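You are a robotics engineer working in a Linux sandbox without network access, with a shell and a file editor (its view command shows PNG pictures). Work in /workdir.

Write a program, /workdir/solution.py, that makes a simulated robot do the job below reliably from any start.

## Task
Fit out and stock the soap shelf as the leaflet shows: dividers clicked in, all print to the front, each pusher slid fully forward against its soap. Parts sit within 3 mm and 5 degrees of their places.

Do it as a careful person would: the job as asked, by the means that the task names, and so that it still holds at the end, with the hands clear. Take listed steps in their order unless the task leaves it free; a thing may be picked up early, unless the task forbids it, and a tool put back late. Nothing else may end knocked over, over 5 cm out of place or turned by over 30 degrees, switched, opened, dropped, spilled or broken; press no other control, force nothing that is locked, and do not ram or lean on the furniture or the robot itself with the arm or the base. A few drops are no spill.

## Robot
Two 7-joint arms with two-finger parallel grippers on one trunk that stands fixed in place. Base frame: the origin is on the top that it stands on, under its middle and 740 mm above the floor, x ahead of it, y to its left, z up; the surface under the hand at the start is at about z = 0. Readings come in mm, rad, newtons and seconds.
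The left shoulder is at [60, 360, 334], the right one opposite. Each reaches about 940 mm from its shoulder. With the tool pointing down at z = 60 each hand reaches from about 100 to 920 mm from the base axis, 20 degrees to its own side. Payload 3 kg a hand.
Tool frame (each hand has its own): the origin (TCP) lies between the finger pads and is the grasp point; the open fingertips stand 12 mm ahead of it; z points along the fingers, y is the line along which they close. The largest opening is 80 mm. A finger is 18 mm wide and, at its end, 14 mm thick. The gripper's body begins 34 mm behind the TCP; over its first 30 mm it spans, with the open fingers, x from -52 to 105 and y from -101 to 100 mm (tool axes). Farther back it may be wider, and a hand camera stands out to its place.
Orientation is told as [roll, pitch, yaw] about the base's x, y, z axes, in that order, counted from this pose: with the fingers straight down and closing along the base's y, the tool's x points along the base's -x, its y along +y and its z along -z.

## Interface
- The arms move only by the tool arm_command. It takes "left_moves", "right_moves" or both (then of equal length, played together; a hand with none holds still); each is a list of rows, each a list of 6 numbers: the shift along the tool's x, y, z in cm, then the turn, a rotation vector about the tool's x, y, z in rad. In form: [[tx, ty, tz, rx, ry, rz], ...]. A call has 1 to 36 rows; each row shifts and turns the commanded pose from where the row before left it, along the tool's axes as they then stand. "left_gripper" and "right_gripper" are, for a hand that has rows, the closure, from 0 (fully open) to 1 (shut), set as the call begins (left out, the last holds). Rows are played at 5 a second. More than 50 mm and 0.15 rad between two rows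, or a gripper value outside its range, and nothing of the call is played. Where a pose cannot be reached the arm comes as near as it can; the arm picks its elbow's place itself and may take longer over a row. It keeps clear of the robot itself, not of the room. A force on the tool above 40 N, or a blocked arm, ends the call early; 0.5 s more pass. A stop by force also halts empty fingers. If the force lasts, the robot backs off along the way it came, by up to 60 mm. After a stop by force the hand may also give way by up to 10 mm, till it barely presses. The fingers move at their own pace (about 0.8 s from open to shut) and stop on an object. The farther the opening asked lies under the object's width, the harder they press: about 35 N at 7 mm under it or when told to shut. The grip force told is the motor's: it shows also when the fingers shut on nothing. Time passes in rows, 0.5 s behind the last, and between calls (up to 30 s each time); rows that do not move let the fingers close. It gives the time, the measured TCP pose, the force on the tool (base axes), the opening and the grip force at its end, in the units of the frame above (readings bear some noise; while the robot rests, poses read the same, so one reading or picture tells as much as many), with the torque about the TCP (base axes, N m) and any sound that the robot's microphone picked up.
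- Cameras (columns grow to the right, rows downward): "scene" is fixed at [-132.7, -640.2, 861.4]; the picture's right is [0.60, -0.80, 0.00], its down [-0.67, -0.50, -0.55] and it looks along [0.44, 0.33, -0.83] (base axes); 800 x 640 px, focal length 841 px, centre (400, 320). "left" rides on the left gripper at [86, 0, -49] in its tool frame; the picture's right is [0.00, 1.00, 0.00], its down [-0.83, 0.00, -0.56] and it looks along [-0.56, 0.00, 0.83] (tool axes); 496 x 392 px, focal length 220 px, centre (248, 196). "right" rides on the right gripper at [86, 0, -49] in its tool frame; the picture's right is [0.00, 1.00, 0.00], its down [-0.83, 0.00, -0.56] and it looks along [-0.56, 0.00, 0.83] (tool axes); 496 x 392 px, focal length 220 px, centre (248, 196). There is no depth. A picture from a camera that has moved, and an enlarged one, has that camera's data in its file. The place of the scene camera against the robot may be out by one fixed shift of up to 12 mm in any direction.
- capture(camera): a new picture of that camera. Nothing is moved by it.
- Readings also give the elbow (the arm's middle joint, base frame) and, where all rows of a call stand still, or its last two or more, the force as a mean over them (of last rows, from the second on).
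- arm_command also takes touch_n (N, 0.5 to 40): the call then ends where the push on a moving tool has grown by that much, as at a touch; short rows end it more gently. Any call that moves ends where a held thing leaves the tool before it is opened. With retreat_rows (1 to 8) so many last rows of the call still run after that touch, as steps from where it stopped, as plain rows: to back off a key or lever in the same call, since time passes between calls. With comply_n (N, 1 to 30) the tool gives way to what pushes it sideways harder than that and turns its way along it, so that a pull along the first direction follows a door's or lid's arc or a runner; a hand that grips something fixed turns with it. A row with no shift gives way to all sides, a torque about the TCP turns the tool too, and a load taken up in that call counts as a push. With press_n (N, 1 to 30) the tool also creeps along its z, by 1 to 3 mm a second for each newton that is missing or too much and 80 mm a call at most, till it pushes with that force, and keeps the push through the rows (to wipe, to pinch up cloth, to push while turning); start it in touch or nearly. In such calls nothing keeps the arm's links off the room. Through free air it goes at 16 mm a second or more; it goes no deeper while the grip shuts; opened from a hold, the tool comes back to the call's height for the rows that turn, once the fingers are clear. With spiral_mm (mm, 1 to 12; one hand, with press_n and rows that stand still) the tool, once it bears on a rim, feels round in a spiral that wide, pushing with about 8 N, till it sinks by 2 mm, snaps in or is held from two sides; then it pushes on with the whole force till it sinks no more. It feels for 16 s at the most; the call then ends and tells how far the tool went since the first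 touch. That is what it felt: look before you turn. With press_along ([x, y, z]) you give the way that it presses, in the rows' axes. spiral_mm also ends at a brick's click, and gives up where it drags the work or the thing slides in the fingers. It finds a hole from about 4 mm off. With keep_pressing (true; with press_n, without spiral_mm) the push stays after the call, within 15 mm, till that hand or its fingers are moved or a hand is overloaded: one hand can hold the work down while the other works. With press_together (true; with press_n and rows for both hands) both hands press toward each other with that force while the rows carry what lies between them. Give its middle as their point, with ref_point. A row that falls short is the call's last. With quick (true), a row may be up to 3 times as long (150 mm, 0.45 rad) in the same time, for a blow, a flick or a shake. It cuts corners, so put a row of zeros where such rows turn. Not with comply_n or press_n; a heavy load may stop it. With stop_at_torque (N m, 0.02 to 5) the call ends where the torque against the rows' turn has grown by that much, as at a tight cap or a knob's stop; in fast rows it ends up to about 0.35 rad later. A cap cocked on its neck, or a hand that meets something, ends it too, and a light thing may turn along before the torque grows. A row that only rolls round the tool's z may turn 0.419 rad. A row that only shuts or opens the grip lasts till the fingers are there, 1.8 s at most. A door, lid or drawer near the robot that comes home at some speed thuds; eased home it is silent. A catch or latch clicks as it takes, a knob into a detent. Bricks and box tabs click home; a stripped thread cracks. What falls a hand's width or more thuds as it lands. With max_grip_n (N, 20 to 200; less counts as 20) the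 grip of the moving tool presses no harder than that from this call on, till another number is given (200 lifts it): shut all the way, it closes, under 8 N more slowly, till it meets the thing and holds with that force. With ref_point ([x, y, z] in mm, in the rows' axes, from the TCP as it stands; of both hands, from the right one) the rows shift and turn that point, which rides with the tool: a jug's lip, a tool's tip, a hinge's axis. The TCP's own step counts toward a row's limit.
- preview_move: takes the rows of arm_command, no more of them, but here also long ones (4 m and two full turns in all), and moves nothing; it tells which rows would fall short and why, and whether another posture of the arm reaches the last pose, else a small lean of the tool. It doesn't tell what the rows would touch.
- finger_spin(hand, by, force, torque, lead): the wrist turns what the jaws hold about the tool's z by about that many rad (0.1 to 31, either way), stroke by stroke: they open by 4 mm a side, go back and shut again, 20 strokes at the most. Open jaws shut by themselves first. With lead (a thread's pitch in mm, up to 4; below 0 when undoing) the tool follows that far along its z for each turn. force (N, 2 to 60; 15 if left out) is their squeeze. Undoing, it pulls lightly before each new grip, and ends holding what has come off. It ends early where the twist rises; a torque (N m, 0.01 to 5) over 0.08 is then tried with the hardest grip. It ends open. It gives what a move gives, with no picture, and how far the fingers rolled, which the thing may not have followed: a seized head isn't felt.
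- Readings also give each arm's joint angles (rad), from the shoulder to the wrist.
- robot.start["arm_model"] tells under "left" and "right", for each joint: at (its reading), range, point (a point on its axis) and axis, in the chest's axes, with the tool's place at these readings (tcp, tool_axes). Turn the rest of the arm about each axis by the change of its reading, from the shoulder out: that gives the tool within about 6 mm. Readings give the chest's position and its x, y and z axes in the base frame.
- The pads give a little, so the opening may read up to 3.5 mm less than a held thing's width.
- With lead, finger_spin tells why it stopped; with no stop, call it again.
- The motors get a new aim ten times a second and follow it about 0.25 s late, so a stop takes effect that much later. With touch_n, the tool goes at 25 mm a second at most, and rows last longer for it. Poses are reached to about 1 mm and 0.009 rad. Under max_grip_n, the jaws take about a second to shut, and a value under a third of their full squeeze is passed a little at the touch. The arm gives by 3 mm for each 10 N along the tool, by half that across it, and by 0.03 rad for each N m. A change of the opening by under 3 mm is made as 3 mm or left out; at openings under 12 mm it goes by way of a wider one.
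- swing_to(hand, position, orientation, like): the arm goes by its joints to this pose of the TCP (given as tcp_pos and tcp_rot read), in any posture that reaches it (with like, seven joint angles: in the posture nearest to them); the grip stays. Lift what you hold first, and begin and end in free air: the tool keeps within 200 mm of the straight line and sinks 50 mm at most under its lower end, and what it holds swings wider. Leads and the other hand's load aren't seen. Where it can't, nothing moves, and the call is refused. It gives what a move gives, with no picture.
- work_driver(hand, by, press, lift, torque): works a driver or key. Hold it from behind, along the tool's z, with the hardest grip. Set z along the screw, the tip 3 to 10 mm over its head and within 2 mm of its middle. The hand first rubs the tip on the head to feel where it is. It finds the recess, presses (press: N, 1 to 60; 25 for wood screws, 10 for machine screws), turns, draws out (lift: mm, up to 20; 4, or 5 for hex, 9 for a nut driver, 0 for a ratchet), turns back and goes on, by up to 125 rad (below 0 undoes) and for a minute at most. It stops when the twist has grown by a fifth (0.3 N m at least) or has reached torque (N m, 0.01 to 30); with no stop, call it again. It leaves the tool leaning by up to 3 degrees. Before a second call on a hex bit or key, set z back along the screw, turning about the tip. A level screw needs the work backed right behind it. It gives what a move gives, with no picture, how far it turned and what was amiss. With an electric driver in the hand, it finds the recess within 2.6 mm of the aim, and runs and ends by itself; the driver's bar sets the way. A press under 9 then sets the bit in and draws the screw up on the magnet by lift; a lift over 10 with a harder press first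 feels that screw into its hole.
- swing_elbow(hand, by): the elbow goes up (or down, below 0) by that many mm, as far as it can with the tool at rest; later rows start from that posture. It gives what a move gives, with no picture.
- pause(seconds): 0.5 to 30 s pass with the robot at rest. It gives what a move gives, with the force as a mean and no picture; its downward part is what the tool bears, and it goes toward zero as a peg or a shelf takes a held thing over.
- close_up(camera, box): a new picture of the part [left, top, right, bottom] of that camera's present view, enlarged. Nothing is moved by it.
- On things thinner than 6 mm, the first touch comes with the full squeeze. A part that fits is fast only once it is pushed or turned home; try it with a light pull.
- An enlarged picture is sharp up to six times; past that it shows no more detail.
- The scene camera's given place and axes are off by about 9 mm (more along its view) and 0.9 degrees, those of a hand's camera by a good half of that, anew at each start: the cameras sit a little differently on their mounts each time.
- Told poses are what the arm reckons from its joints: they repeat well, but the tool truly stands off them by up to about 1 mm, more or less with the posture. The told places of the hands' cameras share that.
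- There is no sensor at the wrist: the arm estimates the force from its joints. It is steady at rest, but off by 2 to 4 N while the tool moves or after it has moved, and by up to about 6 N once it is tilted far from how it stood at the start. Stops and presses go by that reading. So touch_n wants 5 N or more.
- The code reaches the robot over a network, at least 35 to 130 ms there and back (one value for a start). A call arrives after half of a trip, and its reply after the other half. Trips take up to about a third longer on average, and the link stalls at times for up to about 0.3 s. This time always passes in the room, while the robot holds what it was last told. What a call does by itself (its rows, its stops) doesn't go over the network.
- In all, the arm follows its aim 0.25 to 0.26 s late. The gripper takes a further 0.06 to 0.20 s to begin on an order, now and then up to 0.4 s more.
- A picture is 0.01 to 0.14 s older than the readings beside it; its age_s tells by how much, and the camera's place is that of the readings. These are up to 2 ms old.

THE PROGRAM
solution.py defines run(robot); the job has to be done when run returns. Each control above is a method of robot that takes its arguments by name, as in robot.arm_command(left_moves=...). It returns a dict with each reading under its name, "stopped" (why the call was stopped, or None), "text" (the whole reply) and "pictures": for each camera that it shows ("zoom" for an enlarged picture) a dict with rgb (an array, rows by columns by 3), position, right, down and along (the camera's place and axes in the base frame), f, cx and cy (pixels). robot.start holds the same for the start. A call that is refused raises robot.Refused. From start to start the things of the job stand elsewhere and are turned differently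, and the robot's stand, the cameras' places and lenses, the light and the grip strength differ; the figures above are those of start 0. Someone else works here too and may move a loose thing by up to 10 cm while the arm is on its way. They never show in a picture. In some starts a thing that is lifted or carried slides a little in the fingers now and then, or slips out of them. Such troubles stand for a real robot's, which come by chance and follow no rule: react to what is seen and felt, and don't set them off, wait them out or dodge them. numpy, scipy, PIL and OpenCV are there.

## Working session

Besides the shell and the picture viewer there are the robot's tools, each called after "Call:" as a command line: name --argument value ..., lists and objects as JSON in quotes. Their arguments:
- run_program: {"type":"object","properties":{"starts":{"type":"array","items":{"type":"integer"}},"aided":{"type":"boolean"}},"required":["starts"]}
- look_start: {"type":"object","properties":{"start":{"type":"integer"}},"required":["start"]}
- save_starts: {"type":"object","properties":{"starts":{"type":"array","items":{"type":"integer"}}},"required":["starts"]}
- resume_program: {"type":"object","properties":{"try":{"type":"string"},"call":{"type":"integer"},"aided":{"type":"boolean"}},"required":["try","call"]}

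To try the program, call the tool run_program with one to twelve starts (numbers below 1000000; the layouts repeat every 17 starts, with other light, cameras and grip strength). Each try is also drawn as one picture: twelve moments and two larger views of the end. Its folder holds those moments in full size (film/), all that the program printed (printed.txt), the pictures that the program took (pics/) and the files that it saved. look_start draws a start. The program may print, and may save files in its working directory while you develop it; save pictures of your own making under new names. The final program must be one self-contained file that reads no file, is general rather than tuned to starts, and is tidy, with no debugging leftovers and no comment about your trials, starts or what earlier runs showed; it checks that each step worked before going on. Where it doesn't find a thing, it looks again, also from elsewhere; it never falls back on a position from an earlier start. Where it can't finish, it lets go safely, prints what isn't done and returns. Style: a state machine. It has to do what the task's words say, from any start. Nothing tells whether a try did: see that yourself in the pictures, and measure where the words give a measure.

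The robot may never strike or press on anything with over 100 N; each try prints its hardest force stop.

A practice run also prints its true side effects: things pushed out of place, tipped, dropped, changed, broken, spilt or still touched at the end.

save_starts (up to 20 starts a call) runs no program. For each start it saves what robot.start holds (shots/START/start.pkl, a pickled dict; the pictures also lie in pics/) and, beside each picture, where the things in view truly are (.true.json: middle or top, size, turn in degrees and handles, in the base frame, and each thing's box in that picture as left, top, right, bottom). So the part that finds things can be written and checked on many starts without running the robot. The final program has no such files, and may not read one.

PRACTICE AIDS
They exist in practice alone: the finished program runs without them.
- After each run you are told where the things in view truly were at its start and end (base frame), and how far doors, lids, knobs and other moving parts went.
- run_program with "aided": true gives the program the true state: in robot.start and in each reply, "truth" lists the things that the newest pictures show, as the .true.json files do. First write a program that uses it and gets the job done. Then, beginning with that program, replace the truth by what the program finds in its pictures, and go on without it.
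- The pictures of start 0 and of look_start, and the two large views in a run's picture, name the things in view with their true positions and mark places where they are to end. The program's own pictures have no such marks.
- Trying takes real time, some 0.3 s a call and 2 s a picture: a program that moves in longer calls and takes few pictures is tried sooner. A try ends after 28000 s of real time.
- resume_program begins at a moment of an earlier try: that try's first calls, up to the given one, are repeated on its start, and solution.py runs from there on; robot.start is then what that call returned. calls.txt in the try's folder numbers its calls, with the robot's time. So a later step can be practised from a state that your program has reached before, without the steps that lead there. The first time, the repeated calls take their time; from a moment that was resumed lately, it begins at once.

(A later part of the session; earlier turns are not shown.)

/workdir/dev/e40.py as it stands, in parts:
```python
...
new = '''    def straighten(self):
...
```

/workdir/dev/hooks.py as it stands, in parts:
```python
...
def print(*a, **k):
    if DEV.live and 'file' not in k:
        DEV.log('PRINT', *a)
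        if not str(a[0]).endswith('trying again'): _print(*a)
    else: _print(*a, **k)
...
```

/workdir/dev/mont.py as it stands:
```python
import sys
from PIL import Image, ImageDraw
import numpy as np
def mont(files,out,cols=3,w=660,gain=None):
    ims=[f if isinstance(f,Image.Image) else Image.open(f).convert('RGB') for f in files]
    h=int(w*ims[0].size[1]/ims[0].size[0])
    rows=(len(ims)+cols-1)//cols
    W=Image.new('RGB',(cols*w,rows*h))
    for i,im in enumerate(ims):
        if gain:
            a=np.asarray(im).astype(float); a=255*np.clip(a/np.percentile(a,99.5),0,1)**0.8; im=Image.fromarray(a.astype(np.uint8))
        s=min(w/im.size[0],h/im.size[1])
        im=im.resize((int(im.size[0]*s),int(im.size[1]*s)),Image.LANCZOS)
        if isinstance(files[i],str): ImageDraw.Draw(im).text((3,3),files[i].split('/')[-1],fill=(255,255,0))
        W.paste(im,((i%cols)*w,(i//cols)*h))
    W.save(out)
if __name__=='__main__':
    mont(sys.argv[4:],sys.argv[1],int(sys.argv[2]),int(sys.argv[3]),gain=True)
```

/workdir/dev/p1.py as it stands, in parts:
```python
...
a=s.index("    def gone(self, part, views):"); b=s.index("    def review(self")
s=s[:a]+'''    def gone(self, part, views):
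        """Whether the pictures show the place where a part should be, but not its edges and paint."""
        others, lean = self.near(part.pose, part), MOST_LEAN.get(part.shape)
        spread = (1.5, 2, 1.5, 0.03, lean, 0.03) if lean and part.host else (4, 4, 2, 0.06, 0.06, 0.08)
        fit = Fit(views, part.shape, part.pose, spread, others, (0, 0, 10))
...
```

```bash
cd /workdir; grep -an "^== " runs/060_start434/log.txt | grep -an "choose\|insert\|release\|search\|recover\|dislodge" | cut -d: -f2- | head -90 | awk '{printf "%s %s %s | ", $1,$2,$4} END {print ""}'; grep -an "seated\|  plan" runs/060_start434/log.txt | cut -c1-200 | head -40
```

```text
64:== choose 85 | 78:== recover 98 | 80:== search 99 | 116:== choose 134 | 153:== insert 183 | 170:== release 200 | 174:== choose 203 | 181:== recover 210 | 210:== choose 232 | 216:== recover 239 | 218:== search 239 | 254:== choose 276 | 291:== insert 320 | 311:== release 340 | 315:== choose 343 | 321:== recover 349 | 348:== choose 369 | 357:== recover 376 | 359:== search 376 | 395:== choose 412 | 408:== recover 426 | 430:== choose 451 | 442:== recover 464 | 464:== choose 488 | 476:== recover 500 | 500:== choose 525 | 512:== recover 535 | 534:== choose 555 | 548:== recover 571 | 553:== search 575 | 583:== choose 611 | 595:== recover 624 | 622:== choose 648 | 635:== recover 661 | 658:== choose 686 | 671:== recover 699 | 691:== choose 724 | 704:== recover 737 | 726:== choose 761 | 737:== recover 774 | 756:== choose 799 | 788:== insert 836 | 803:== release 853 | 807:== choose 856 | 814:== recover 862 | 829:== choose 881 | 885:== insert 952 | 900:== release 972 | 904:== choose 975 | 920:== insert 996 | 933:== release 1013 | 939:== choose 1017 | 955:== insert 1039 | 973:== release 1058 | 979:== choose 1062 | 996:== insert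 1084 | 1014:== recover 1102 | 1030:== insert 1138 | 1046:== release 1155 | 1052:== choose 1159 | 1070:== insert 1183 | 1084:== release 1192 | 1090:== choose 1196 | 1107:== insert 1213 | 1124:== release 1223 | 1130:== choose 1227 | 1148:== recover 1244 | 1150:== search 1245 | 1182:== choose 1288 | 1232:== insert 1359 | 1247:== release 1369 | 1253:== choose 1373 | 1269:== insert 1392 | 1283:== release 1401 | 1289:== choose 1405 | 1311:== insert 1425 | 1325:== release 1434 | 1331:== choose 1438 | 1381:== insert 1505 | 1395:== release 1514 | 1434:== choose 1555 | 1457:== insert 1581 | 1469:== release 1590 | 1475:== choose 1594 | 1533:== insert 1664 | 1549:== release 1674 | 1555:== choose 1678 | 1579:== insert 1707 | 1590:== recover 1717 | 1595:== search 1721 | 
65:  plan divider [ 342. -124.] divider cost 1.8 [('right', 'Z/Y o15 l0 a0', 0, 121), ('right', 'Z/Y o15 l0 a0', 0, 113)]
117:  plan divider [ 340. -132.] divider cost 15.3 [('left', 'y/Z o5 l0 a50', 0, 117), ('right', 'Z/y o21 l-24 a0', 0, 113)]
169:   seated [ 1.25 -0.09  0.42] heard: snap | stopped in row 9 (right ha
175:  plan divider [345. -88.] divider cost 0.9 [('right', 'Z/Y o15 l0 a0', 0, 121), ('right', 'Z/Y o15 l0 a0', 0, 113)]
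211:  plan divider [345. -88.] divider cost 0.9 [('right', 'Z/Y o15 l0 a0', 0, 121), ('right', 'Z/Y o15 l0 a0', 0, 113)]
255:  plan divider [344. -96.] divider cost 14.3 [('left', 'y/z o5 l-12 a25', 0, 117), ('right', 'Z/y o21 l24 a0', 0, 113)]
310:   seated [ 1.95 -0.09  1.62] heard: snap | stopped in row 14 (right h
316:  plan divider [348. -53.] divider cost 0.9 [('right', 'Z/Y o15 l0 a0', 0, 121), ('right', 'Z/Y o15 l0 a0', 0, 113)]
349:  plan divider [348. -53.] divider cost 0.9 [('right', 'Z/Y o15 l0 a0', 0, 121), ('right', 'Z/Y o15 l0 a0', 0, 113)]
396:  plan divider [348. -60.] divider cost 15.0 [('left', 'y/z o5 l-24 a25', 0, 120), ('right', 'Z/Y o21 l-12 a0', 0, 113)]
431:  plan divider [348. -61.] divider cost 15.1 [('left', 'y/Z o5 l24 a-25', 0, 120), ('right', 'Z/Y o21 l-12 a0', 0, 113)]
465:  plan divider [348. -60.] divider cost 16.1 [('left', 'y/Z o5 l12 a-50', 0, 120), ('right', 'Z/Y o21 l-12 a0', 0, 113)]
501:  plan divider [349. -60.] divider cost 16.3 [('right', 'y/Z o5 l24 a-25', 0, 120), ('left', 'Z/y o21 l0 a-25', 0, 113)]
535:  plan divider [348. -60.] divider cost 16.7 [('left', 'y/Z o2.6 l0 a-50', 0, 120), ('right', 'Z/y o21 l24 a0', 0, 113)]
584:  plan divider [349. -59.] divider cost 15.0 [('left', 'y/Z o5 l24 a0', 0, 119), ('right', 'Z/Y o21 l-12 a25', 0, 113)]
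623:  plan divider [350. -59.] divider cost 15.1 [('left', 'y/z o5 l-24 a0', 0, 120), ('right', 'Z/Y o21 l-12 a25', 0, 113)]
659:  plan divider [348. -60.] divider cost 15.4 [('left', 'y/z o5 l24 a-25', 0, 120), ('right', 'Z/Y o21 l12 a0', 0, 113)]
692:  plan divider [349. -60.] divider cost 15.0 [('left', 'y/Z o5 l-24 a25', 0, 120), ('right', 'Z/Y o21 l12 a0', 0, 113)]
727:  plan divider [349. -60.] divider cost 15.4 [('left', 'y/z o5 l-12 a25', 0, 119), ('right', 'Z/y o21 l24 a0', 0, 113)]
757:  plan divider [349. -60.] divider cost 16.0 [('left', 'y/Z o5 l-12 a25', 0, 120), ('right', 'Z/y o21 l-24 a0', 0, 113)]
802:   seated [ 0.99 -0.01  0.67] heard: snap | stopped in row 8 (right ha
808:  plan divider [137. 208.] divider cost 4.2 [('right', 'Z/y o21 l0 a25', 0, 121), ('right', 'Z/y o21 l0 a25', 0, 113)]
830:  plan divider [359.  50.] divider cost 1.3 [('right', 'Z/Y o21 l0 a0', 0, 121), ('right', 'Z/Y o21 l0 a0', 0, 113)]
899:   seated [-1.21 -0.25  0.12] heard: snap | stopped in row 10 (right h
905:  plan front stop [ 359. -227.] front stop cost 2.5 [('right', 'Z/X o15 l0 a0', 0, 121), ('right', 'Z/X o15 l0 a0', 0, 113)]
931:   seated [0.2  0.5  0.38] stopped in row 11 (right hand): the forc
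940:  plan front stop [ 320. -234.] front stop cost 3.9 [('left', 'Z/X o15 l12 a0', 0, 121), ('left', 'Z/X o15 l12 a0', 0, 113)]
971:   seated [-0.05  0.37  1.19] stopped in row 6 (left hand): the force 
980:  plan front stop [ 281. -241.] front stop cost 1.1 [('left', 'Z/x o21 l0 a0', 0, 121), ('left', 'Z/x o21 l0 a0', 0, 113)]
1044:   seated [-0.09 -0.15  0.62] stopped in row 10 (left hand): the force
1053:  plan ocean soap [306. 420.] first ocean soap cost 2.6 [('right', 'Z/X o24 l12 a0', 0, 125), ('right', 'Z/X o24 l12 a0', 0, 109)]
1083:   seated [0.64 0.05 0.64] stopped in row 14 (right hand): the forc
1091:  plan lemon soap [353. 317.] first lemon soap cost 1.5 [('right', 'Z/x o24 l12 a0', 0, 125), ('right', 'Z/x o24 l12 a0', 0, 109)]
1123:   seated [-0.13  0.01  1.74] stopped in row 4 (right hand): the force
1131:  plan rose soap [421. 639.] first rose soap cost 3.7 [('left', 'Z/X o24 l24 a0', 0, 125), ('left', 'Z/X o24 l24 a0', 0, 109)]
1183:  plan rose soap [333. 356.] first rose soap cost 17.5 [('right', 'X/Y o17 l0 a22', 0, 125), ('left', 'z/X o24 l0 a0', 0, 0), ('right', 'Z/x o24 l0 a0', 0, 109)]
1246:   seated [0.21 1.76 1.41] stopped in row 5 (right hand): the force
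1254:  plan lemon soap [235. 354.] second lemon soap cost 3.7 [('right', 'Z/Y o24 l-24 a0', 0, 125), ('right', 'Z/Y o24 l-24 a0', 0, 109)]
1282:   seated [ 0.89 -0.11 -0.18] stopped in row 15 (right hand): the forc
1290:  plan rose soap [309. 507.] second rose soap cost 4.2 [('left', 'Z/X o17 l12 a0', 0, 125), ('left', 'Z/X o17 l12 a0', 0, 109)]
```

```bash
cd /workdir; sed -n '40,135p' runs/060_start434/log.txt | cut -c1-220
```

```text
   candidates [(0.48, 0.76, array([ 261., -242.])), (0.36, 0.54, array([ 300., -236.])), (0.35, 0.7, array([ 261., -242.]))]
  found holder (array([ 261.2, -242.5,    0. ]), 9.7)
   candidates [(0.71, 0.97, array([421., 639.])), (0.53, 0.82, array([309., 507.]))]
  found rose soap (array([421.5, 638.9,   0. ]), -44.4)
   orient rose soap [0.22 0.83] [1]
   candidates [(0.7, 0.92, array([235., 354.])), (0.62, 0.97, array([353., 317.]))]
  found lemon soap (array([234.6, 353.7,   0. ]), -4.4)
   orient lemon soap [0.21 0.66] [1]
   candidates [(0.65, 0.91, array([306., 420.])), (0.37, 0.92, array([602., 337.]))]
  found ocean soap (array([306.2, 420.1,   0. ]), -35.8)
   orient ocean soap [0.75 0.24] [0]
   candidates [(0.53, 0.96, array([309., 507.])), (0.38, 0.42, array([319., 541.]))]
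  found rose soap (array([309. , 507.3,   0. ]), -38.5)
   orient rose soap [0.22 0.81] [1]
   candidates [(0.62, 0.97, array([353., 317.])), (0.39, 0.54, array([368., 287.]))]
  found lemon soap (array([352.9, 317.4,   0. ]), 46.6)
   orient lemon soap [0.68 0.22] [0]
   candidates [(0.37, 0.92, array([602., 337.])), (0.27, 0.37, array([300., 442.]))]
  found ocean soap (array([601.5, 337.4,   0. ]), 98.2)
   orient ocean soap [0.22 0.69] [1]
   tickets [[  0.   0. 126.]
 [219.   0.   0.]
 [  0. 170.   0.]] (2, 0, 1)
== next_step  call 85 t=107 real=129
== choose  call 85 t=107 real=129
  plan divider [ 342. -124.] divider cost 1.8 [('right', 'Z/Y o15 l0 a0', 0, 121), ('right', 'Z/Y o15 l0 a0', 0, 113)]
== approach  call 85 t=107 real=134
    swing r [ 342. -124.  174.] [-0.5  -0.76  1.33  2.74  0.99  0.92  0.09] dq 0.05  
   fit 001 rack sup 0.97 n 1408 d [-0.29 -0.93  1.16] [-0.   0.  -1.7]
== grasp  call 90 t=128 real=140
    glide r [ 341.3 -124.6   82. ] err [-0.9  0.   0. ] [2. 5. 2.] F [-1.  0.  0.] w 17.4  
   fit 002 resting divider sup 1.00 n 377 d [-0.15 -0.16  1.35] [-2.1 -0.8  0.1]
    glide r [ 341.2 -124.8   74.3] err [ 0.1 -0.1  0.6] [ 0.  0. -5.] F [-0. -0.  1.] w 17.4  
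    glide r [ 341.2 -124.8   54.3] err [ 0.2 -0.4  0.1] [-2.  0.  4.] F [-2.  1.  1.] w 17.4 {'touch_n': 7} 
   closed 2.5 [-1.5  0.6  0.8] [-0.18 -0.41 -0.05  0.   -0.   -0.  ]
    glide r [ 341.3 -125.1   84.4] err [ 0.8  0.3 -0.7] [0. 0. 0.] F [-1.  1. -0.] w 2.5  
TROUBLE the divider has slipped out of the right hand
PRINT the divider has slipped out of the right hand; trying again
== recover  call 98 t=139 real=145
== next_step  call 99 t=143 real=146
== search  call 99 t=143 real=146
    swing r [409. -62. 246.] [ 0.92 -0.01 -0.21  2.28 -0.01  1.14 -3.17] dq 0.14  
    swing r [381. -52. 254.] [ 0.72 -0.09  0.05  2.35 -0.    1.09 -2.35] dq 0.06  
   hunt [(0.59, 0.94), (0.59, 0.95), (0.59, 0.94), (0.59, 0.94), (0.59, 0.95), (0.59, 0.93), (0.59, 0.93), (0.59, 0.94), (-1.04, 0.36), (-0.32, 0.64), (0.27, 0.5)]
   fit 003 hunt sup 0.95 n 1117 d [0.58 4.47 1.4 ] [-115.5    8.3   12.5]
   TRUE divider d [ 0.3  5.5 32. ] tilt 44 believed 71.9 OFF
  found divider (array([ 340.2, -131.6,   13.2]), -5.6)
   fit 004 rack sup 0.70 n 3867 d [-0.08  0.37  0.09] [ 0.  -0.   1.4]
   fit 005 holder sup 0.85 n 4273 d [-0.81 -1.16 -0.73] [ 0.  -0.  -0.1]
   fit 006 review divider sup 0.49 n 1180 d [-0.76 -5.12 -0.14] [37.2 13.4  5.7]
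   paint 0.95
   fit 007 review divider sup 0.72 n 1338 d [0.13 0.07 0.15] [ 0.1 -1.8 -0.1]
   paint 0.82
   fit 008 review divider sup 0.92 n 1353 d [-0.15  0.33  0.71] [ 7.7  4.5 -0.2]
   paint 0.73
   fit 009 review front stop sup 0.91 n 839 d [ 0.25  0.06 -0.21] [ 8.  -4.5 13.6]
   paint 0.81
   fit 010 review front stop sup 0.84 n 833 d [-0.19  0.16 -0.31] [3.7 3.6 1.4]
   paint 0.77
   fit 011 review front stop sup 0.83 n 832 d [-0.04 -0.01 -0.18] [ 6.2 11.5 -1.3]
   paint 0.87
   fit 012 review ocean ticket sup 0.88 n 555 d [ 0.25  0.02 -0.91] [  5.3 -33.9  -4.4]
   paint 0.71
   fit 013 review rose ticket sup 0.83 n 556 d [ 0.1  -0.02 -0.56] [ 2.2 74.7 -7.1]
   paint 0.87
   fit 014 review lemon ticket sup 0.80 n 652 d [-0.53  0.16 -0.93] [ 1.2 18.6 -2.7]
   paint 0.82
    swing r [ 321. -162.  218.] [-0.41 -1.2   1.13  2.93  1.34  1.27 -1.48] dq 0.08  
    swing r [ 318. -135.  216.] [-0.35 -1.1   1.18  2.84  1.16  1.15 -0.61] dq 0.05  
    swing r [ 312. -103.  217.] [-0.33 -1.07  1.26  2.75  1.01  1.12  0.25] dq 0.06  
    swing r [357. -52. 248.] [-0.08 -0.22  0.88  2.43  0.18  1.05 -2.31] dq 0.05  
   hunt [(0.62, 0.85), (0.62, 0.85), (0.62, 0.85), (0.62, 0.85), (0.62, 0.85), (0.62, 0.85), (0.62, 0.85), (0.62, 0.85), (0.62, 0.85), (0.34, 0.28)]
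   fit 015 hunt sup 0.85 n 1105 d [-0.43 -2.72  2.25] [ 26.1 -10.4  14.2]
   TRUE divider d [ 0.1  4.4 32.4] tilt 44 believed 73.4 OFF
  found divider (array([ 340.4, -132. ,   13.5]), -5.5)
== next_step  call 134 t=198 real=180
== choose  call 134 t=198 real=180
  plan divider [ 340. -132.] divider cost 15.3 [('left', 'y/Z o5 l0 a50', 0, 117), ('right', 'Z/y o21 l-24 a0', 0, 113)]
== approach  call 134 t=198 real=213
    swing r [ 477. -397.  299.] [-0.7  -0.31  0.59  2.41  0.16  1.15 -1.73] dq 0.06  
    swing r [ 419. -546.  340.] [-1.05 -0.46  0.52  2.44  0.23  1.2  -1.02] dq 0.07  
    swing r [ 314. -652.  382.] [-1.4  -0.6   0.45  2.46  0.3   1.25 -0.3 ] dq 0.06  
    swing l [506. 144. 251.] [ 0.33  0.03  0.13  2.22 -0.03  1.06  0.69] dq 0.15  
   fit 016 resting divider sup 0.80 n 165 d [ 0.85  0.17 -0.3 ] [-0.1 -2.  -7. ]
== grasp  call 144 t=240 real=224
    glide l [ 293.1 -109.3   46.2] err [-0.2  0.3  0.4] [ 0. -2. -3.] F [-0. -1. -1.] w 66.1  
   fit 017 resting divider sup 0.68 n 162 d [ 0.27 -0.27  0.23] [-7.3  5.5  0.6]
    glide l [ 293.7 -106.4   38.4] err [ 0.3 -0.2  0.4] [3. 2. 1.] F [ 0.  1. -1.] w 66.1  
    glide l [ 294.  -102.9   26.4] err [-0.3 -0.2 -0.1] [-3. -1. -4.] F [-1.  0. -2.] w 66.1 {'touch_n': 7} 
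   closed 50.4 [-0.9  0.2 -1.9] [ 0.31 -0.34  2.89  0.   -0.    0.  ]
    glide l [ 292.9 -111.2   54. ] err [0.5 0.4 0. ] [-3.  0. -1.] F [-1.  1. -1.] w 50.4  
    glide l [ 292.6 -113.8  140.5] err [-0.8  0.4  0.2] [-3.  0. -1.] F [-1.  1. -1.] w 50.4  
== hold  call 151 t=252 real=230
   TRUE divider d [ -0.4 122.6  13.2] tilt 74 believed 74.1 OFF
   fit 018 held divider sup 0.61 n 199 d [ 1.8  -0.04  0.14] [0.  5.3 1.5]
  onward [('right', 'Z/y o21 l-24 a0', 0, 113)]
```

```bash
cd /workdir; sed -n '170,256p' runs/060_start434/log.txt | cut -c1-220
```

```text
== release  call 200 t=328 real=287
    glide r [354.8  51.   85.1] err [-0.4  0.1 -0.4] [0. 0. 0.] F [-1.  1.  1.] w 12.6  
    glide r [354.8  51.  158.3] err [-0.1 -0.1 -0.2] [0. 0. 0.] F [-2.  1.  0.] w 12.6  
== next_step  call 203 t=333 real=290
== choose  call 203 t=333 real=290
  plan divider [345. -88.] divider cost 0.9 [('right', 'Z/Y o15 l0 a0', 0, 121), ('right', 'Z/Y o15 l0 a0', 0, 113)]
== approach  call 203 t=333 real=291
    swing r [419. -66. 170.] [ 0.31  0.06  0.38  2.46 -0.07  0.7  -0.65] dq 0.16  
   fit 026 rack sup 0.47 n 1064 d [-0.1   0.84 -0.95] [-0.  -0.  -3.9]
TROUBLE the divider is not where it was
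PRINT the divider is not where it was; trying again
== recover  call 210 t=343 real=295
    swing r [376. -60. 200.] [ 0.65 -0.07  0.11  2.52  0.01  0.8  -0.74] dq 0.06  
    swing r [389. -48. 214.] [ 0.62 -0.03  0.14  2.4   0.    0.92 -1.53] dq 0.11  
    swing r [402. -36. 229.] [ 0.59  0.02  0.17  2.29 -0.01  1.04 -2.33] dq 0.13  
    swing r [414. -26. 246.] [ 0.55  0.07  0.21  2.18 -0.01  1.16 -3.12] dq 0.14  
    swing r [386. -15. 258.] [ 0.61 -0.01  0.2   2.25  0.01  1.12 -2.31] dq 0.10  
    swing r [334.  -4. 270.] [ 0.46 -0.17  0.47  2.39  0.03  1.02 -0.67] dq 0.06  
    swing r [ 297. -213.  303.] [-0.59 -1.56  0.82  2.91  1.1   1.72 -1.58] dq 0.09  
   fit 027 rack sup 0.52 n 3929 d [ 0.4  -0.43 -0.5 ] [ 0.   0.  -1.8]
   candidates [(0.13, 0.38, array([348.,  -7.])), (0.13, 0.45, array([352.,  -5.])), (0.12, 0.47, array([411.,  -4.]))]
  found rack None
   fit 028 holder sup 0.86 n 4176 d [-0.06 -0.51 -0.68] [ 0.   0.  -0.9]
   fit 029 review divider sup 0.44 n 1322 d [ 0.55 -1.1  -0.87] [ 4.9 -7.4 22.2]
   paint 0.68
   fit 030 review divider sup 0.46 n 1318 d [ 0.69 -3.69  0.  ] [ 49.7   9.7 -18.3]
   paint 0.96
   fit 031 review divider sup 0.78 n 1289 d [ 0.18 -0.13  1.63] [-10.2  -1.2  -0.9]
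   paint 0.84
   fit 032 review front stop sup 0.91 n 803 d [-0.08  0.04 -0.51] [ 0.4  5.4 -6.3]
   paint 0.79
   fit 033 review front stop sup 0.87 n 800 d [-0.04  0.08 -0.58] [ 3.6 -0.3  2.6]
   paint 0.82
   fit 034 review front stop sup 0.78 n 798 d [ 0.1   0.12 -0.08] [ 6.  12.4 -2.2]
   paint 0.88
   fit 035 review rose ticket sup 0.81 n 590 d [ 0.29  0.03 -0.89] [  2.9 -29.3  -7.1]
   paint 0.88
   fit 036 review lemon ticket sup 0.82 n 649 d [-0.7  -0.04 -0.69] [-2.6 28.3 -5.6]
   paint 0.81
== next_step  call 232 t=376 real=311
== choose  call 232 t=376 real=311
  plan divider [345. -88.] divider cost 0.9 [('right', 'Z/Y o15 l0 a0', 0, 121), ('right', 'Z/Y o15 l0 a0', 0, 113)]
== approach  call 232 t=376 real=312
   fit 037 rack sup 0.49 n 1067 d [-0.32  0.71 -1.14] [-0.  -0.  -2.6]
TROUBLE the divider is not where it was
PRINT the divider is not where it was; trying again
== recover  call 239 t=389 real=316
== next_step  call 239 t=389 real=316
== search  call 239 t=389 real=316
    swing r [383.  16. 269.] [ 0.67 -0.08  0.19  2.34  0.02  0.87 -1.74] dq 0.07  
    swing r [399.  -3. 256.] [ 0.62 -0.01  0.19  2.26  0.01  1.01 -2.43] dq 0.10  
    swing r [413. -26. 246.] [ 0.57  0.07  0.19  2.18 -0.01  1.16 -3.12] dq 0.11  
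    swing r [386. -15. 258.] [ 0.6  -0.02  0.21  2.25  0.01  1.11 -2.31] dq 0.10  
    swing r [ 297. -212.  303.] [-0.5  -1.48  0.79  2.92  1.05  1.62 -1.53] dq 0.08  
   hunt [(0.59, 0.94), (0.59, 0.94), (0.59, 0.94), (0.59, 0.94), (0.59, 0.94), (0.59, 0.94), (0.59, 0.94), (0.59, 0.94), (0.42, 0.52)]
   fit 038 hunt sup 0.94 n 1147 d [-1.05 -4.98  0.55] [ 85.2 -14.2  13.5]
   TRUE divider d [ 0.3 -0.1 -0.4] tilt 74 believed 72.5 
  found divider (array([344.3, -96.3,  13.3]), -5.7)
   fit 039 rack sup 0.54 n 2491 d [0.48 0.53 0.35] [ 0.   0.  -4.4]
   candidates [(0.11, 0.46, array([353., -10.])), (0.11, 0.42, array([375.,  -5.])), (0.11, 0.44, array([353.,  -9.]))]
  found rack None
   fit 040 holder sup 0.84 n 4173 d [ 0.01  0.14 -0.65] [ 0.  -0.  -0.6]
   fit 041 review divider sup 0.46 n 1202 d [ 1.03 -4.12  0.  ] [ 32.    4.5 -36.5]
   paint 0.95
   fit 042 review divider sup 0.79 n 1289 d [ 0.13 -0.23  1.92] [-16.6   1.4  -0.3]
   paint 0.85
   fit 043 review front stop sup 0.90 n 803 d [-0.25  0.12 -0.29] [ 2.6 11.4 -6.2]
   paint 0.78
   fit 044 review front stop sup 0.89 n 800 d [-0.18  0.07 -0.36] [4.1 2.6 4.2]
   paint 0.81
   fit 045 review front stop sup 0.78 n 798 d [0.   0.08 0.13] [ 2.8 12.6  0.2]
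   paint 0.87
   fit 046 review rose ticket sup 0.80 n 590 d [ 0.3   0.07 -0.75] [  3.7 -33.8 -11.9]
   paint 0.87
   fit 047 review lemon ticket sup 0.89 n 649 d [-0.67  0.11  0.05] [ 5.8 28.7 -3.3]
   paint 0.79
    swing r [ 306. -114.  217.] [-0.3  -1.34  1.26  2.89  1.42  1.26 -0.91] dq 0.08  
    swing r [335.  -6. 269.] [-0.1  -0.29  0.99  2.4   0.26  1.03 -1.33] dq 0.06  
    swing r [362. -15. 253.] [-0.02 -0.11  0.86  2.34  0.11  1.05 -2.2 ] dq 0.06  
   hunt [(0.62, 0.9), (0.62, 0.9), (0.62, 0.9), (0.62, 0.9), (0.62, 0.81), (0.62, 0.9), (0.62, 0.9), (0.62, 0.9), (0.63, 0.9), (0.13, 0.36)]
   fit 048 hunt sup 0.90 n 1114 d [0.1  1.13 2.93] [24.   8.8  1.7]
   TRUE divider d [ 0.3  0.1 -0.5] tilt 74 believed 73.5 
  found divider (array([344.3, -96.3,  13.8]), -5.5)
== next_step  call 276 t=446 real=351
== choose  call 276 t=446 real=351
  plan divider [344. -96.] divider cost 14.3 [('left', 'y/z o5 l-12 a25', 0, 117), ('right', 'Z/y o21 l24 a0', 0, 113)]
== approach  call 276 t=446 real=365
```

```bash
cd /workdir; ls runs/060_start434/film runs/060_start434/pics | head -40; ls runs/060_start434/pics | wc -l; ls runs/ | grep 060_start434;  sed -n '395,410p;583,596p;756,830p' runs/060_start434/log.txt | grep -av "swing\|glide\|paint\|review front\|ticket" | cut -c1-200
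```

```text
runs/060_start434/film:
00_0s.png
01_71s.png
02_132s.png
03_298s.png
04_580s.png
05_893s.png
06_1110s.png
07_1524s.png
08_2079s.png
09_2694s.png
10_2985s.png
11_3114s.png

runs/060_start434/pics:
000_left.json
000_left.png
000_right.json
000_right.png
000_scene.json
000_scene.png
008_zoom.json
008_zoom.png
009_zoom.json
009_zoom.png
010_zoom.json
010_zoom.png
011_zoom.json
011_zoom.png
015_zoom.json
015_zoom.png
016_zoom.json
016_zoom.png
017_zoom.json
017_zoom.png
018_zoom.json
018_zoom.png
019_left.json
019_left.png
023_zoom.json
770
060_start434
== choose  call 412 t=672 real=495
  plan divider [348. -60.] divider cost 15.0 [('left', 'y/z o5 l-24 a25', 0, 120), ('right', 'Z/Y o21 l-12 a0', 0, 113)]
== approach  call 412 t=672 real=508
   fit 081 resting divider sup 0.95 n 375 d [ 0.12 -0.17 -0.76] [-1.9  4.3  3.8]
== grasp  call 422 t=699 real=516
   fit 082 resting divider sup 0.81 n 277 d [-1.36 -0.38  0.22] [-1.9 -6.8 -0.1]
TROUBLE the fingers met something beside the divider
PRINT the fingers met something beside the divider; trying again
== recover  call 426 t=704 real=518
== choose  call 611 t=1029 real=758
  plan divider [349. -59.] divider cost 15.0 [('left', 'y/Z o5 l24 a0', 0, 119), ('right', 'Z/Y o21 l-12 a25', 0, 113)]
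== approach  call 611 t=1029 real=784
   fit 131 resting divider sup 0.95 n 359 d [ 0.68  0.01 -0.31] [-0.5 -1.  -7.4]
== grasp  call 620 t=1055 real=792
   fit 132 resting divider sup 0.85 n 176 d [-0.1   0.36 -0.1 ] [3.4 5.2 3.8]
TROUBLE the fingers met something beside the divider
PRINT the fingers met something beside the divider; trying again
== recover  call 624 t=1061 real=794
== choose  call 799 t=1360 real=946
  plan divider [349. -60.] divider cost 16.0 [('left', 'y/Z o5 l-12 a25', 0, 120), ('right', 'Z/y o21 l-24 a0', 0, 113)]
== approach  call 799 t=1360 real=954
   fit 176 resting divider sup 0.88 n 394 d [ 0.82 -0.2   0.23] [ 0.3 -3.9 -9.2]
== grasp  call 808 t=1383 real=960
   fit 177 resting divider sup 0.79 n 287 d [ 0.41 -0.16  0.51] [-0.1  5.3 -0.8]
   closed 50.4 [0.4 0.9 1.5] [-0.63 -0.62 -3.45  0.   -0.   -0.  ]
== hold  call 815 t=1394 real=966
   TRUE divider d [-1.3  0.7  0.2] tilt 63 believed 63.3 
   fit 178 held divider sup 0.80 n 286 d [ 0.18 -0.65  0.62] [10.3  3.4  4. ]
  onward [('right', 'Z/y o21 l-24 a0', 0, 113)]
== hand_over  call 816 t=1394 real=967
   meetings 16 [8.4, 4.4, 4.2, 8.0, 5.3, 6.8, 5.5, 8.4, 4.2, 6.7, 6.1, 8.0]
   fit 179 offered divider sup 0.92 n 381 d [-0.16  0.52  1.46] [-4.8 -2.   2.2]
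   fit 180 offered divider sup 0.94 n 381 d [-0.2   0.19 -0.66] [-6.6  3.4  2.2]
   closed 2.5 [-4.   1.8  2. ] [ 0.57 -0.25  0.16 -0.   -0.    0.  ]
== hold  call 832 t=1420 real=980
   TRUE divider d [ 0.1  0.7 -1.1] tilt 49 believed 49.4 
   fit 181 held divider sup 0.95 n 316 d [ 0.01 -0.08  0.3 ] [-1.1 -2.2  3.8]
== carry  call 833 t=1420 real=981
== insert  call 836 t=1425 real=983
   fit 182 shelf sup 0.97 n 540 d [ 0.28 -0.01 -0.38] [-0.1 -1.   2.1]
   TRUE divider d [ 0.4 -0.1 -1. ] tilt 0 believed 0.2 
   fit 183 held divider sup 0.81 n 491 d [ 0.93 -0.15 -0.79] [ 0.7 -5.9  1.2]
   fit 184 shelf sup 0.79 n 616 d [-0.   -0.84  0.22] [ 0.1 -0.   0.6]
   TRUE divider d [-0.6  0.6 -0.9] tilt 0 believed 0.2 
   fit 185 held divider sup 0.91 n 304 d [-1.23  0.09  0.43] [-0.  -5.7 -1.1]
   touched divider (0, 0) [ 0.77 -0.4   1.76] 15.0
   seated [ 0.99 -0.01  0.67] heard: snap | stopped in row 8 (right ha
== release  call 853 t=1450 real=999
== next_step  call 856 t=1455 real=1000
== choose  call 856 t=1455 real=1000
  plan divider [137. 208.] divider cost 4.2 [('right', 'Z/y o21 l0 a25', 0, 121), ('right', 'Z/y o21 l0 a25', 0, 113)]
== approach  call 856 t=1455 real=1002
   fit 186 rack sup 0.15 n 391 d [ 9.88  2.96 -0.01] [0.  0.  1.9]
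TROUBLE the divider is not where it was
PRINT the divider is not where it was; trying again
== recover  call 862 t=1465 real=1005
   fit 187 shelf sup 0.94 n 2667 d [ 0.74 -0.27 -0.42] [ 0.  -0.  -1.8]
   fit 188 rack sup 0.38 n 1372 d [ 8.25 10.54  0.  ] [  0.   -0.  -52.4]
   candidates [(0.27, 0.64, array([351.,  -2.])), (0.27, 0.68, array([351.,  -4.])), (0.25, 0.81, array([359.,  -4.]))]
  found rack (array([359.5,  -4.2,   0. ]), 0.1)
   fit 189 review lemon soap sup 0.95 n 1032 d [-0.24  0.66  0.88] [ -8.4   0.7 -10.8]
   fit 190 review lemon soap sup 0.97 n 741 d [ 0.02 -0.81  1.2 ] [ -2.4 -14.4  -6. ]
== next_step  call 881 t=1493 real=1016
== choose  call 881 t=1493 real=1016
  plan divider [359.  50.] divider cost 1.3 [('right', 'Z/Y o21 l0 a0', 0, 121), ('right', 'Z/Y o21 l0 a0', 0, 113)]
```

```bash
cd /workdir; python3 - <<'E'
from PIL import Image
import glob
fs=sorted(glob.glob('runs/060_start434/film/*.png'))
ims=[Image.open(f).convert('RGB') for f in (fs[0],fs[4],fs[5],fs[6],fs[7],fs[11])]
print(ims[0].size)
w,h=ims[0].size
s=Image.new('RGB',(3*640,2*512))
for i,im in enumerate(ims): s.paste(im.resize((640,512)),((i%3)*640,(i//3)*512))
s.save('v/a.png')
E
sed -n '316,394p' runs/060_start434/log.txt | grep -av "swing\|glide\|paint\|review front\|ticket" | cut -c1-200;  sed -n '410,430p;548,583p' runs/060_start434/log.txt | grep -av "swing\|glide\|paint\|review front\|ticket" | cut -c1-200; grep -an "found rack" runs/060_start434/log.txt | cut -c1-120
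```

```text
(640, 400)
  plan divider [348. -53.] divider cost 0.9 [('right', 'Z/Y o15 l0 a0', 0, 121), ('right', 'Z/Y o15 l0 a0', 0, 113)]
== approach  call 343 t=566 real=434
   fit 060 rack sup 0.38 n 734 d [-2.05 -0.97 -0.04] [  0.    0.  -31.4]
TROUBLE the divider is not where it was
PRINT the divider is not where it was; trying again
== recover  call 349 t=574 real=437
   fit 061 shelf sup 0.88 n 2144 d [ 0.18  0.43 -0.58] [ 0.   0.  -0.3]
   fit 062 rack sup 0.45 n 2693 d [-0.25 11.15 -0.57] [-0.   0.  -4.9]
   candidates [(0.12, 0.46, array([354.,  -9.])), (0.11, 0.44, array([352.,  -5.])), (0.11, 0.44, array([359.,  -4.]))]
  found rack None
   fit 063 holder sup 0.85 n 3721 d [ 0.13  0.24 -0.04] [ 0.  -0.  -0.6]
   fit 064 review divider sup 0.40 n 1348 d [ 0.12 -0.92 -1.24] [ 16.  -27.5  20. ]
   fit 065 review divider sup 0.48 n 1345 d [-1.43  4.79 -1.27] [-58.8  21.4 -82.3]
== next_step  call 369 t=604 real=451
== choose  call 369 t=604 real=451
  plan divider [348. -53.] divider cost 0.9 [('right', 'Z/Y o15 l0 a0', 0, 121), ('right', 'Z/Y o15 l0 a0', 0, 113)]
== approach  call 369 t=604 real=452
   fit 070 rack sup 0.36 n 736 d [-1.81 -0.98  0.01] [  0.    0.  -30.5]
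TROUBLE the divider is not where it was
PRINT the divider is not where it was; trying again
== recover  call 376 t=616 real=456
== next_step  call 376 t=616 real=456
== search  call 376 t=616 real=456
   hunt [(0.59, 0.82), (0.59, 0.82), (0.59, 0.81), (0.63, 0.91), (0.59, 0.81), (0.59, 0.81), (0.59, 0.81), (0.59, 0.82), (0.17, 0.42)]
   fit 071 hunt sup 0.91 n 1087 d [-1.49 -4.53  2.39] [115.7  -7.2  -3.5]
   TRUE divider d [-0.2  0.6 -1. ] tilt 64 believed 62.1 
  found divider (array([348. , -59.3,  10.9]), -5.7)
   fit 072 shelf sup 0.87 n 2136 d [ 0.3   0.27 -0.36] [ 0.   0.  -0.4]
   fit 073 rack sup 0.53 n 1220 d [-0.37 10.93 -0.43] [-0.   0.  -8.6]
   candidates [(0.29, 0.6, array([353.,   0.])), (0.26, 0.54, array([348.,  -1.])), (0.26, 0.61, array([350.,  -4.]))]
  found rack (array([352.6,   0.1,  -0. ]), 3.9)
   fit 074 holder sup 0.86 n 3729 d [ 0.16 -0.23 -0.07] [ 0.  -0.   0.8]
   fit 075 review divider sup 0.73 n 500 d [ 1.54 -2.82  2.63] [ 25.2 -78.2 -48.6]
   hunt [(0.88, 0.61), (0.88, 0.62), (0.88, 0.59), (0.88, 0.6), (0.88, 0.61), (0.88, 0.63), (0.88, 0.63), (0.87, 0.55), (0.8, 0.9), (0.14, 0.35)]
   fit 080 hunt sup 0.90 n 1561 d [-0.06  0.26 -0.39] [-23.1  -0.9   0. ]
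   TRUE divider d [-0.2  0.4 -0.6] tilt 64 believed 63.4 
  found divider (array([348. , -59.8,  11. ]), -5.6)
== next_step  call 412 t=672 real=495
   fit 083 shelf sup 0.90 n 1995 d [-0.15  0.19 -0.7 ] [0.  0.  0.3]
   fit 084 rack sup 0.62 n 505 d [-4.09  1.16 -0.01] [ -0.   -0.  -81.5]
   fit 085 holder sup 0.85 n 3679 d [-0.32  0.28 -0.09] [ 0.  -0.  -1.2]
   fit 086 review divider sup 0.88 n 1412 d [-0.36  0.52  0.89] [-2.3 -4.2 -3.8]
   fit 087 review divider sup 0.78 n 509 d [ 0.73 -4.08  2.88] [ 17.5 -65.   28.8]
== next_step  call 451 t=744 real=534
== choose  call 451 t=744 real=534
== recover  call 571 t=964 real=715
== next_step  call 575 t=973 real=717
== search  call 575 t=973 real=717
   hunt [(0.83, 0.77), (0.83, 0.76), (0.83, 0.76), (0.85, 0.77), (0.83, 0.76), (0.83, 0.77), (0.83, 0.73), (0.86, 0.58), (0.76, 0.75), (-0.16, 0.75), (0.79, 0.91)]
   fit 122 hunt sup 0.91 n 1430 d [ 0.75  0.55 -1.49] [  1.  -16.3  12.7]
   TRUE divider d [-0.1  0.5 -0.5] tilt 63 believed 63.3 
  found divider (array([349. , -58.9,  11. ]), -5.3)
   fit 123 shelf sup 0.91 n 2213 d [ 0.13 -0.18 -0.5 ] [0.  0.  0.4]
   fit 124 rack sup 0.62 n 483 d [1.11 9.67 0.79] [0.  0.  2.2]
   fit 125 holder sup 0.86 n 3890 d [0.25 0.26 0.22] [ 0.  -0.  -0.1]
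   fit 126 review divider sup 0.64 n 709 d [-0.8  -4.31  0.26] [ 46.1 -35.9  63.5]
   hunt [(0.82, 0.4), (0.81, 0.39), (0.81, 0.36), (0.85, 0.35), (0.86, 0.56), (0.88, 0.45), (0.87, 0.55), (0.86, 0.56), (0.79, 0.89), (0.79, 0.89)]
   fit 130 hunt sup 0.89 n 1422 d [-0.04 -0.27 -0.12] [ 7.4 -0.2 -0.7]
   TRUE divider d [-0.1  0.8 -0.4] tilt 63 believed 62.9 
  found divider (array([349. , -59.1,  11.1]), -5.3)
== next_step  call 611 t=1029 real=758
== choose  call 611 t=1029 real=758
39:  found rack (array([347., -70.,   0.]), -5.5)
191:  found rack None
230:  found rack None
333:  found rack None
375:  found rack (array([352.6,   0.1,  -0. ]), 3.9)
488:  found rack (array([350.9,   1. ,  -0. ]), 2.3)
609:  found rack (array([125.9, 154.8,   0. ]), -11.7)
823:  found rack (array([359.5,  -4.2,   0. ]), 0.1)
```

View /workdir/v/a.png

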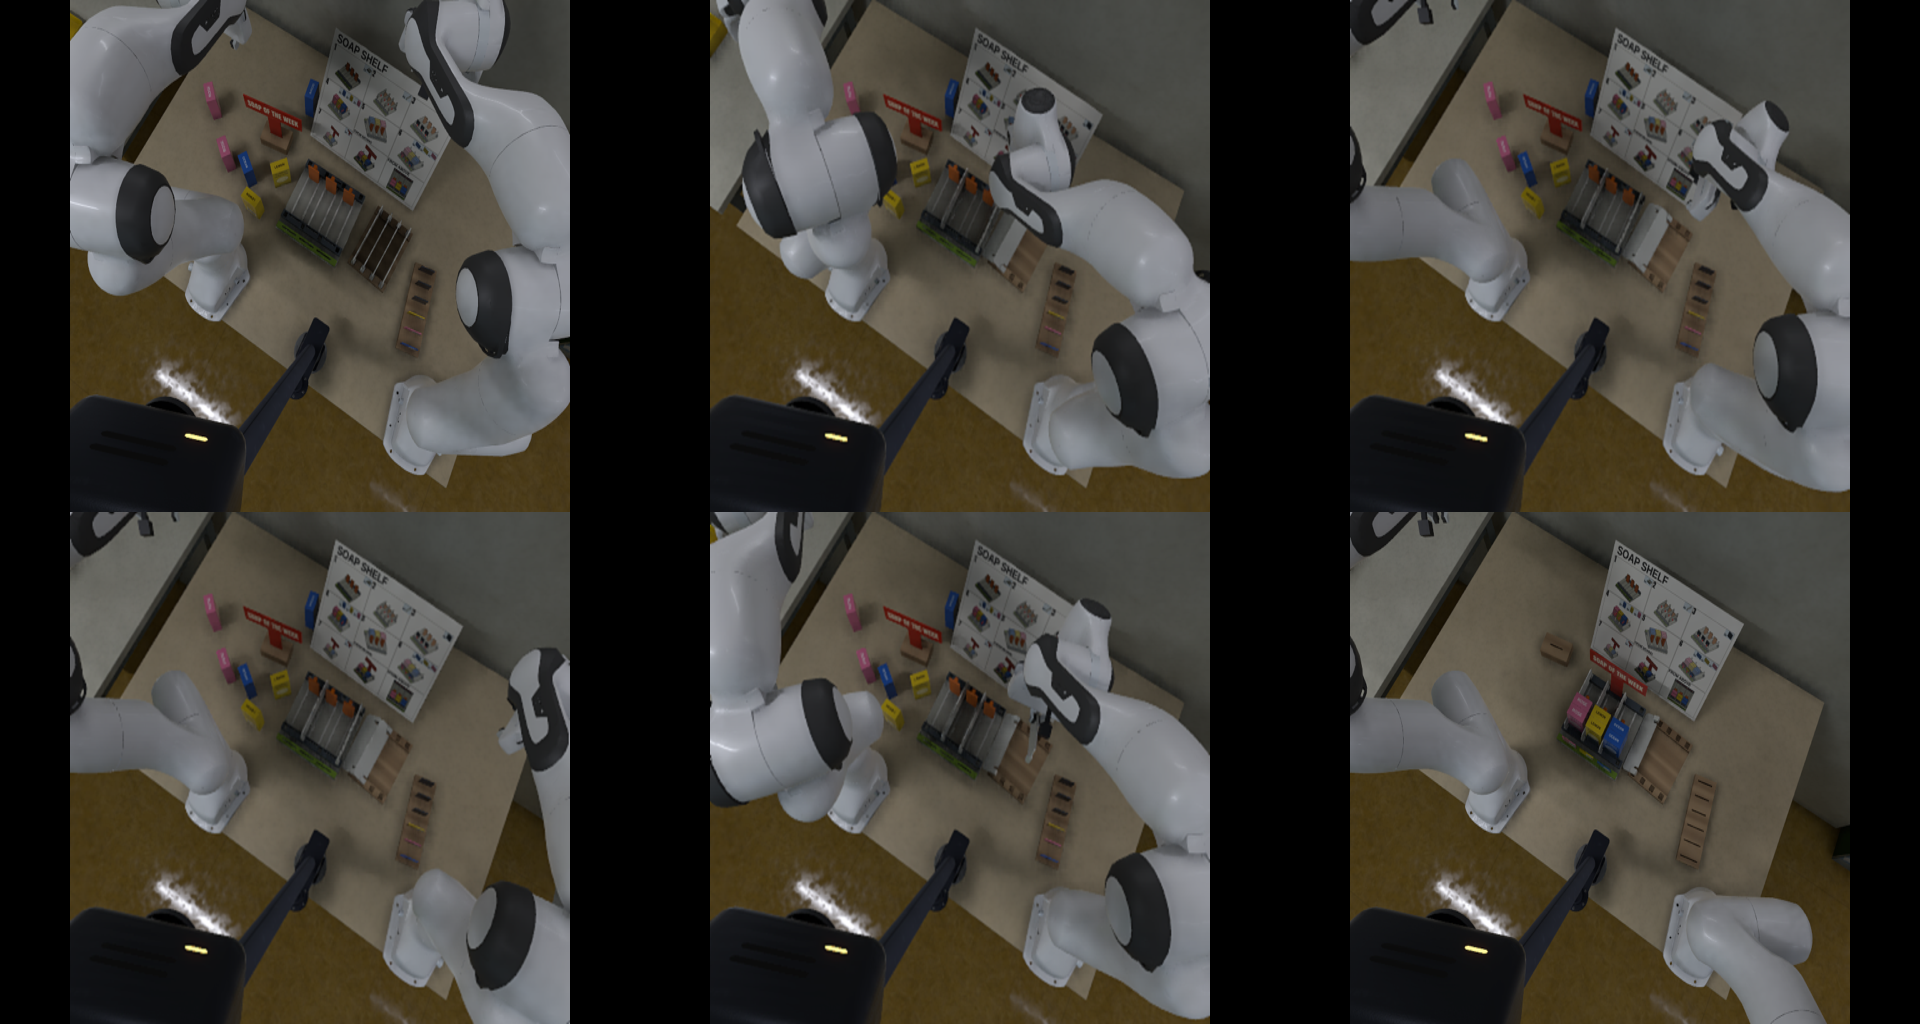

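```bash
cd /workdir; cat dev/off.py; grep -n "RACK\|HOLDER\|STAND" src/30_shapes.py; cat dev/t123.py; ls runs/060_start434 | grep -a "^v_\|^s0" | head -70 | tr '\n' ' '
```

```text
import pickle,time,json,glob,os,sys
for _f in sorted(glob.glob('/workdir/src/*.py'))+['/workdir/dev/hooks.py']: exec(compile(open(_f).read(),_f,'exec'))
from PIL import Image, ImageDraw
from mont import mont
LAY=json.load(open('/workdir/v/layouts.json'))
def unpack(d):
    c=Camera.__new__(Camera); c.mount=d['mount']; c.table=d['table']; c.drawn=frame(86.0, 0.0, -49.0, pitch=-0.5975) @ frame(yaw=np.pi / 2)
    v=View.__new__(View); v.camera=c; v.rgb=d['rgb']; v.hands=d['hands']; v.tool=d['tool']; v.f=d['f']; v.centre=d['centre']; v.size=np.array(v.rgb.shape[1::-1]); v.cache={}
    return v
class Saved:
    def __init__(s,d): s.points,s.ways,s.own=d['points'],d['ways'],d['own']
    def placed(s,p): return [(p@a,b) for a,b in s.own]
def rundir(r):
    if os.path.isdir('/workdir/runs/'+r): return '/workdir/runs/'+r
    return sorted(glob.glob('/workdir/runs/%s*'%r))[-1] if not os.path.isdir(r) else r
def load(run,name):
    f=sorted(glob.glob(rundir(run)+'/'+(('f%03d_'%name) if isinstance(name,int) else name)+'*.pkl'))[0]
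    d=pickle.load(open(f,'rb')); d['views']=[unpack(v) for v in d['views']]; d['file']=f
    if 'points' in d: d['saved']=Saved(d)
    return d
def gray(a,s=1): return Image.fromarray(np.uint8(np.clip(a*255*s,0,255))).convert('RGB')
def draw(v,items,up=2,blocks=(),label='',every=1):
    a=v.rgb.astype(float); a=255*np.clip(a/np.percentile(a,99.5),0,1)**0.7
    im=Image.fromarray(a.astype(np.uint8)).resize((a.shape[1]*up,a.shape[0]*up),Image.BICUBIC); d=ImageDraw.Draw(im)
    B=list(blocks)+[x for s,p in items for x in s.placed(p)]
    for k,(s,p) in enumerate(items):
        px,ok=v.sees(apply(p,s.points[::every]),B)
        for u in (px[ok]+.5)*up-.5: d.rectangle([u[0]-.6,u[1]-.6,u[0]+.6,u[1]+.6],fill=[(255,0,0),(0,255,255),(255,0,255)][k%3])
    d.text((4,4),label,fill=(255,255,0))
    return im
import __main__
class Refused(Exception): pass
__main__.Refused=Refused
def job_at(run,name): return _restore(sorted(glob.glob(rundir(run)+'/s*%s*.pkl'%name))[-1],None)[0]
def views_of(run,job,lo=1,hi=9999):
    out=[]
    for f in sorted(glob.glob(rundir(run)+'/pics/*_zoom.json')):
        n=int(os.path.basename(f).split('_')[0])
        if not lo<=n<=hi: continue
        p=json.load(open(f)); p['rgb']=np.array(Image.open(f[:-4]+'png').convert('RGB'))
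        cam=job.arms[0 if p['position'][1]>0 else 1].camera
        v=View(p,cam,np.zeros(3),[]); v.tool[:3,3]=np.array(p['position'])-v.tool[:3,:3]@cam.drawn[:3,3]
        v.hands=hand_shape(80,camera=False).placed(v.tool); v.n=n; out.append(v)
    return out
def sheet(ims,W=4,size=(400,316),path='/workdir/v/a.png'):
    im=Image.new('RGB',(W*size[0],((len(ims)+W-1)//W)*size[1]))
    for k,a in enumerate(ims): im.paste(a.resize(size),(k%W*size[0],k//W*size[1]))
    im.save(path)
150:HOLDER = Shape([(-115, 115, -36, 36, 0, 16)])
151:RACK = Shape([(-95, -72, -70, 70, 0, 12), (72, 95, -70, 70, 0, 12), (-72, 72, -70, 70, 0, STORED_Z)])
152:STAND = Shape([(-30, 30, -50, 50, 0, 30)])
import glob,re,collections,os
import numpy as np
R=[]
for d in sorted(glob.glob('/workdir/runs/0[3-9]*')):
    if not os.path.exists(d+'/log.txt'): continue
    L=open(d+'/log.txt',errors='ignore').read().split('\n'); st=''
    for i,l in enumerate(L):
        if l.startswith('=='): st=l.split()[1]
        m=re.search(r'fit (\d+) review (.*?) sup ([\d.]+) n (\d+)',l)
        if m and 'paint' in L[i+1]:
            s,p=float(m.group(3)),float(L[i+1].split()[-1])
            if not s+p>1.2: R.append((round(s+p,2),round(s+p/2,2),s,p,int(m.group(4)),st,os.path.basename(d),m.group(1),m.group(2)))
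for r in sorted(R): print(*r)
s0085_approach.pkl s0085_choose.pkl s0085_next_step.pkl s0090_grasp.pkl s0098_recover.pkl s0099_next_step.pkl s0099_search.pkl s0134_approach.pkl s0134_choose.pkl s0134_next_step.pkl s0144_grasp.pkl s0151_hold.pkl s0152_hand_over.pkl s0176_hold.pkl s0177_carry.pkl s0183_insert.pkl s0200_release.pkl s0203_approach.pkl s0203_choose.pkl s0203_next_step.pkl s0210_recover.pkl s0232_approach.pkl s0232_choose.pkl s0232_next_step.pkl s0239_next_step.pkl s0239_recover.pkl s0239_search.pkl s0276_approach.pkl s0276_choose.pkl s0276_next_step.pkl s0286_grasp.pkl s0293_hold.pkl s0294_hand_over.pkl s0313_hold.pkl s0314_carry.pkl s0320_insert.pkl s0340_release.pkl s0343_approach.pkl s0343_choose.pkl s0343_next_step.pkl s0349_recover.pkl s0369_approach.pkl s0369_choose.pkl s0369_next_step.pkl s0376_next_step.pkl s0376_recover.pkl s0376_search.pkl s0412_approach.pkl s0412_choose.pkl s0412_next_step.pkl s0422_grasp.pkl s0426_recover.pkl s0451_approach.pkl s0451_choose.pkl s0451_next_step.pkl s0460_grasp.pkl s0464_recover.pkl s0488_approach.pkl s0488_choose.pkl s0488_next_step.pkl s0496_grasp.pkl s0500_recover.pkl s0525_approach.pkl s0525_choose.pkl s0525_next_step.pkl s0531_grasp.pkl s0535_recover.pkl s0555_approach.pkl s0555_choose.pkl s0555_next_step.pkl 
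```

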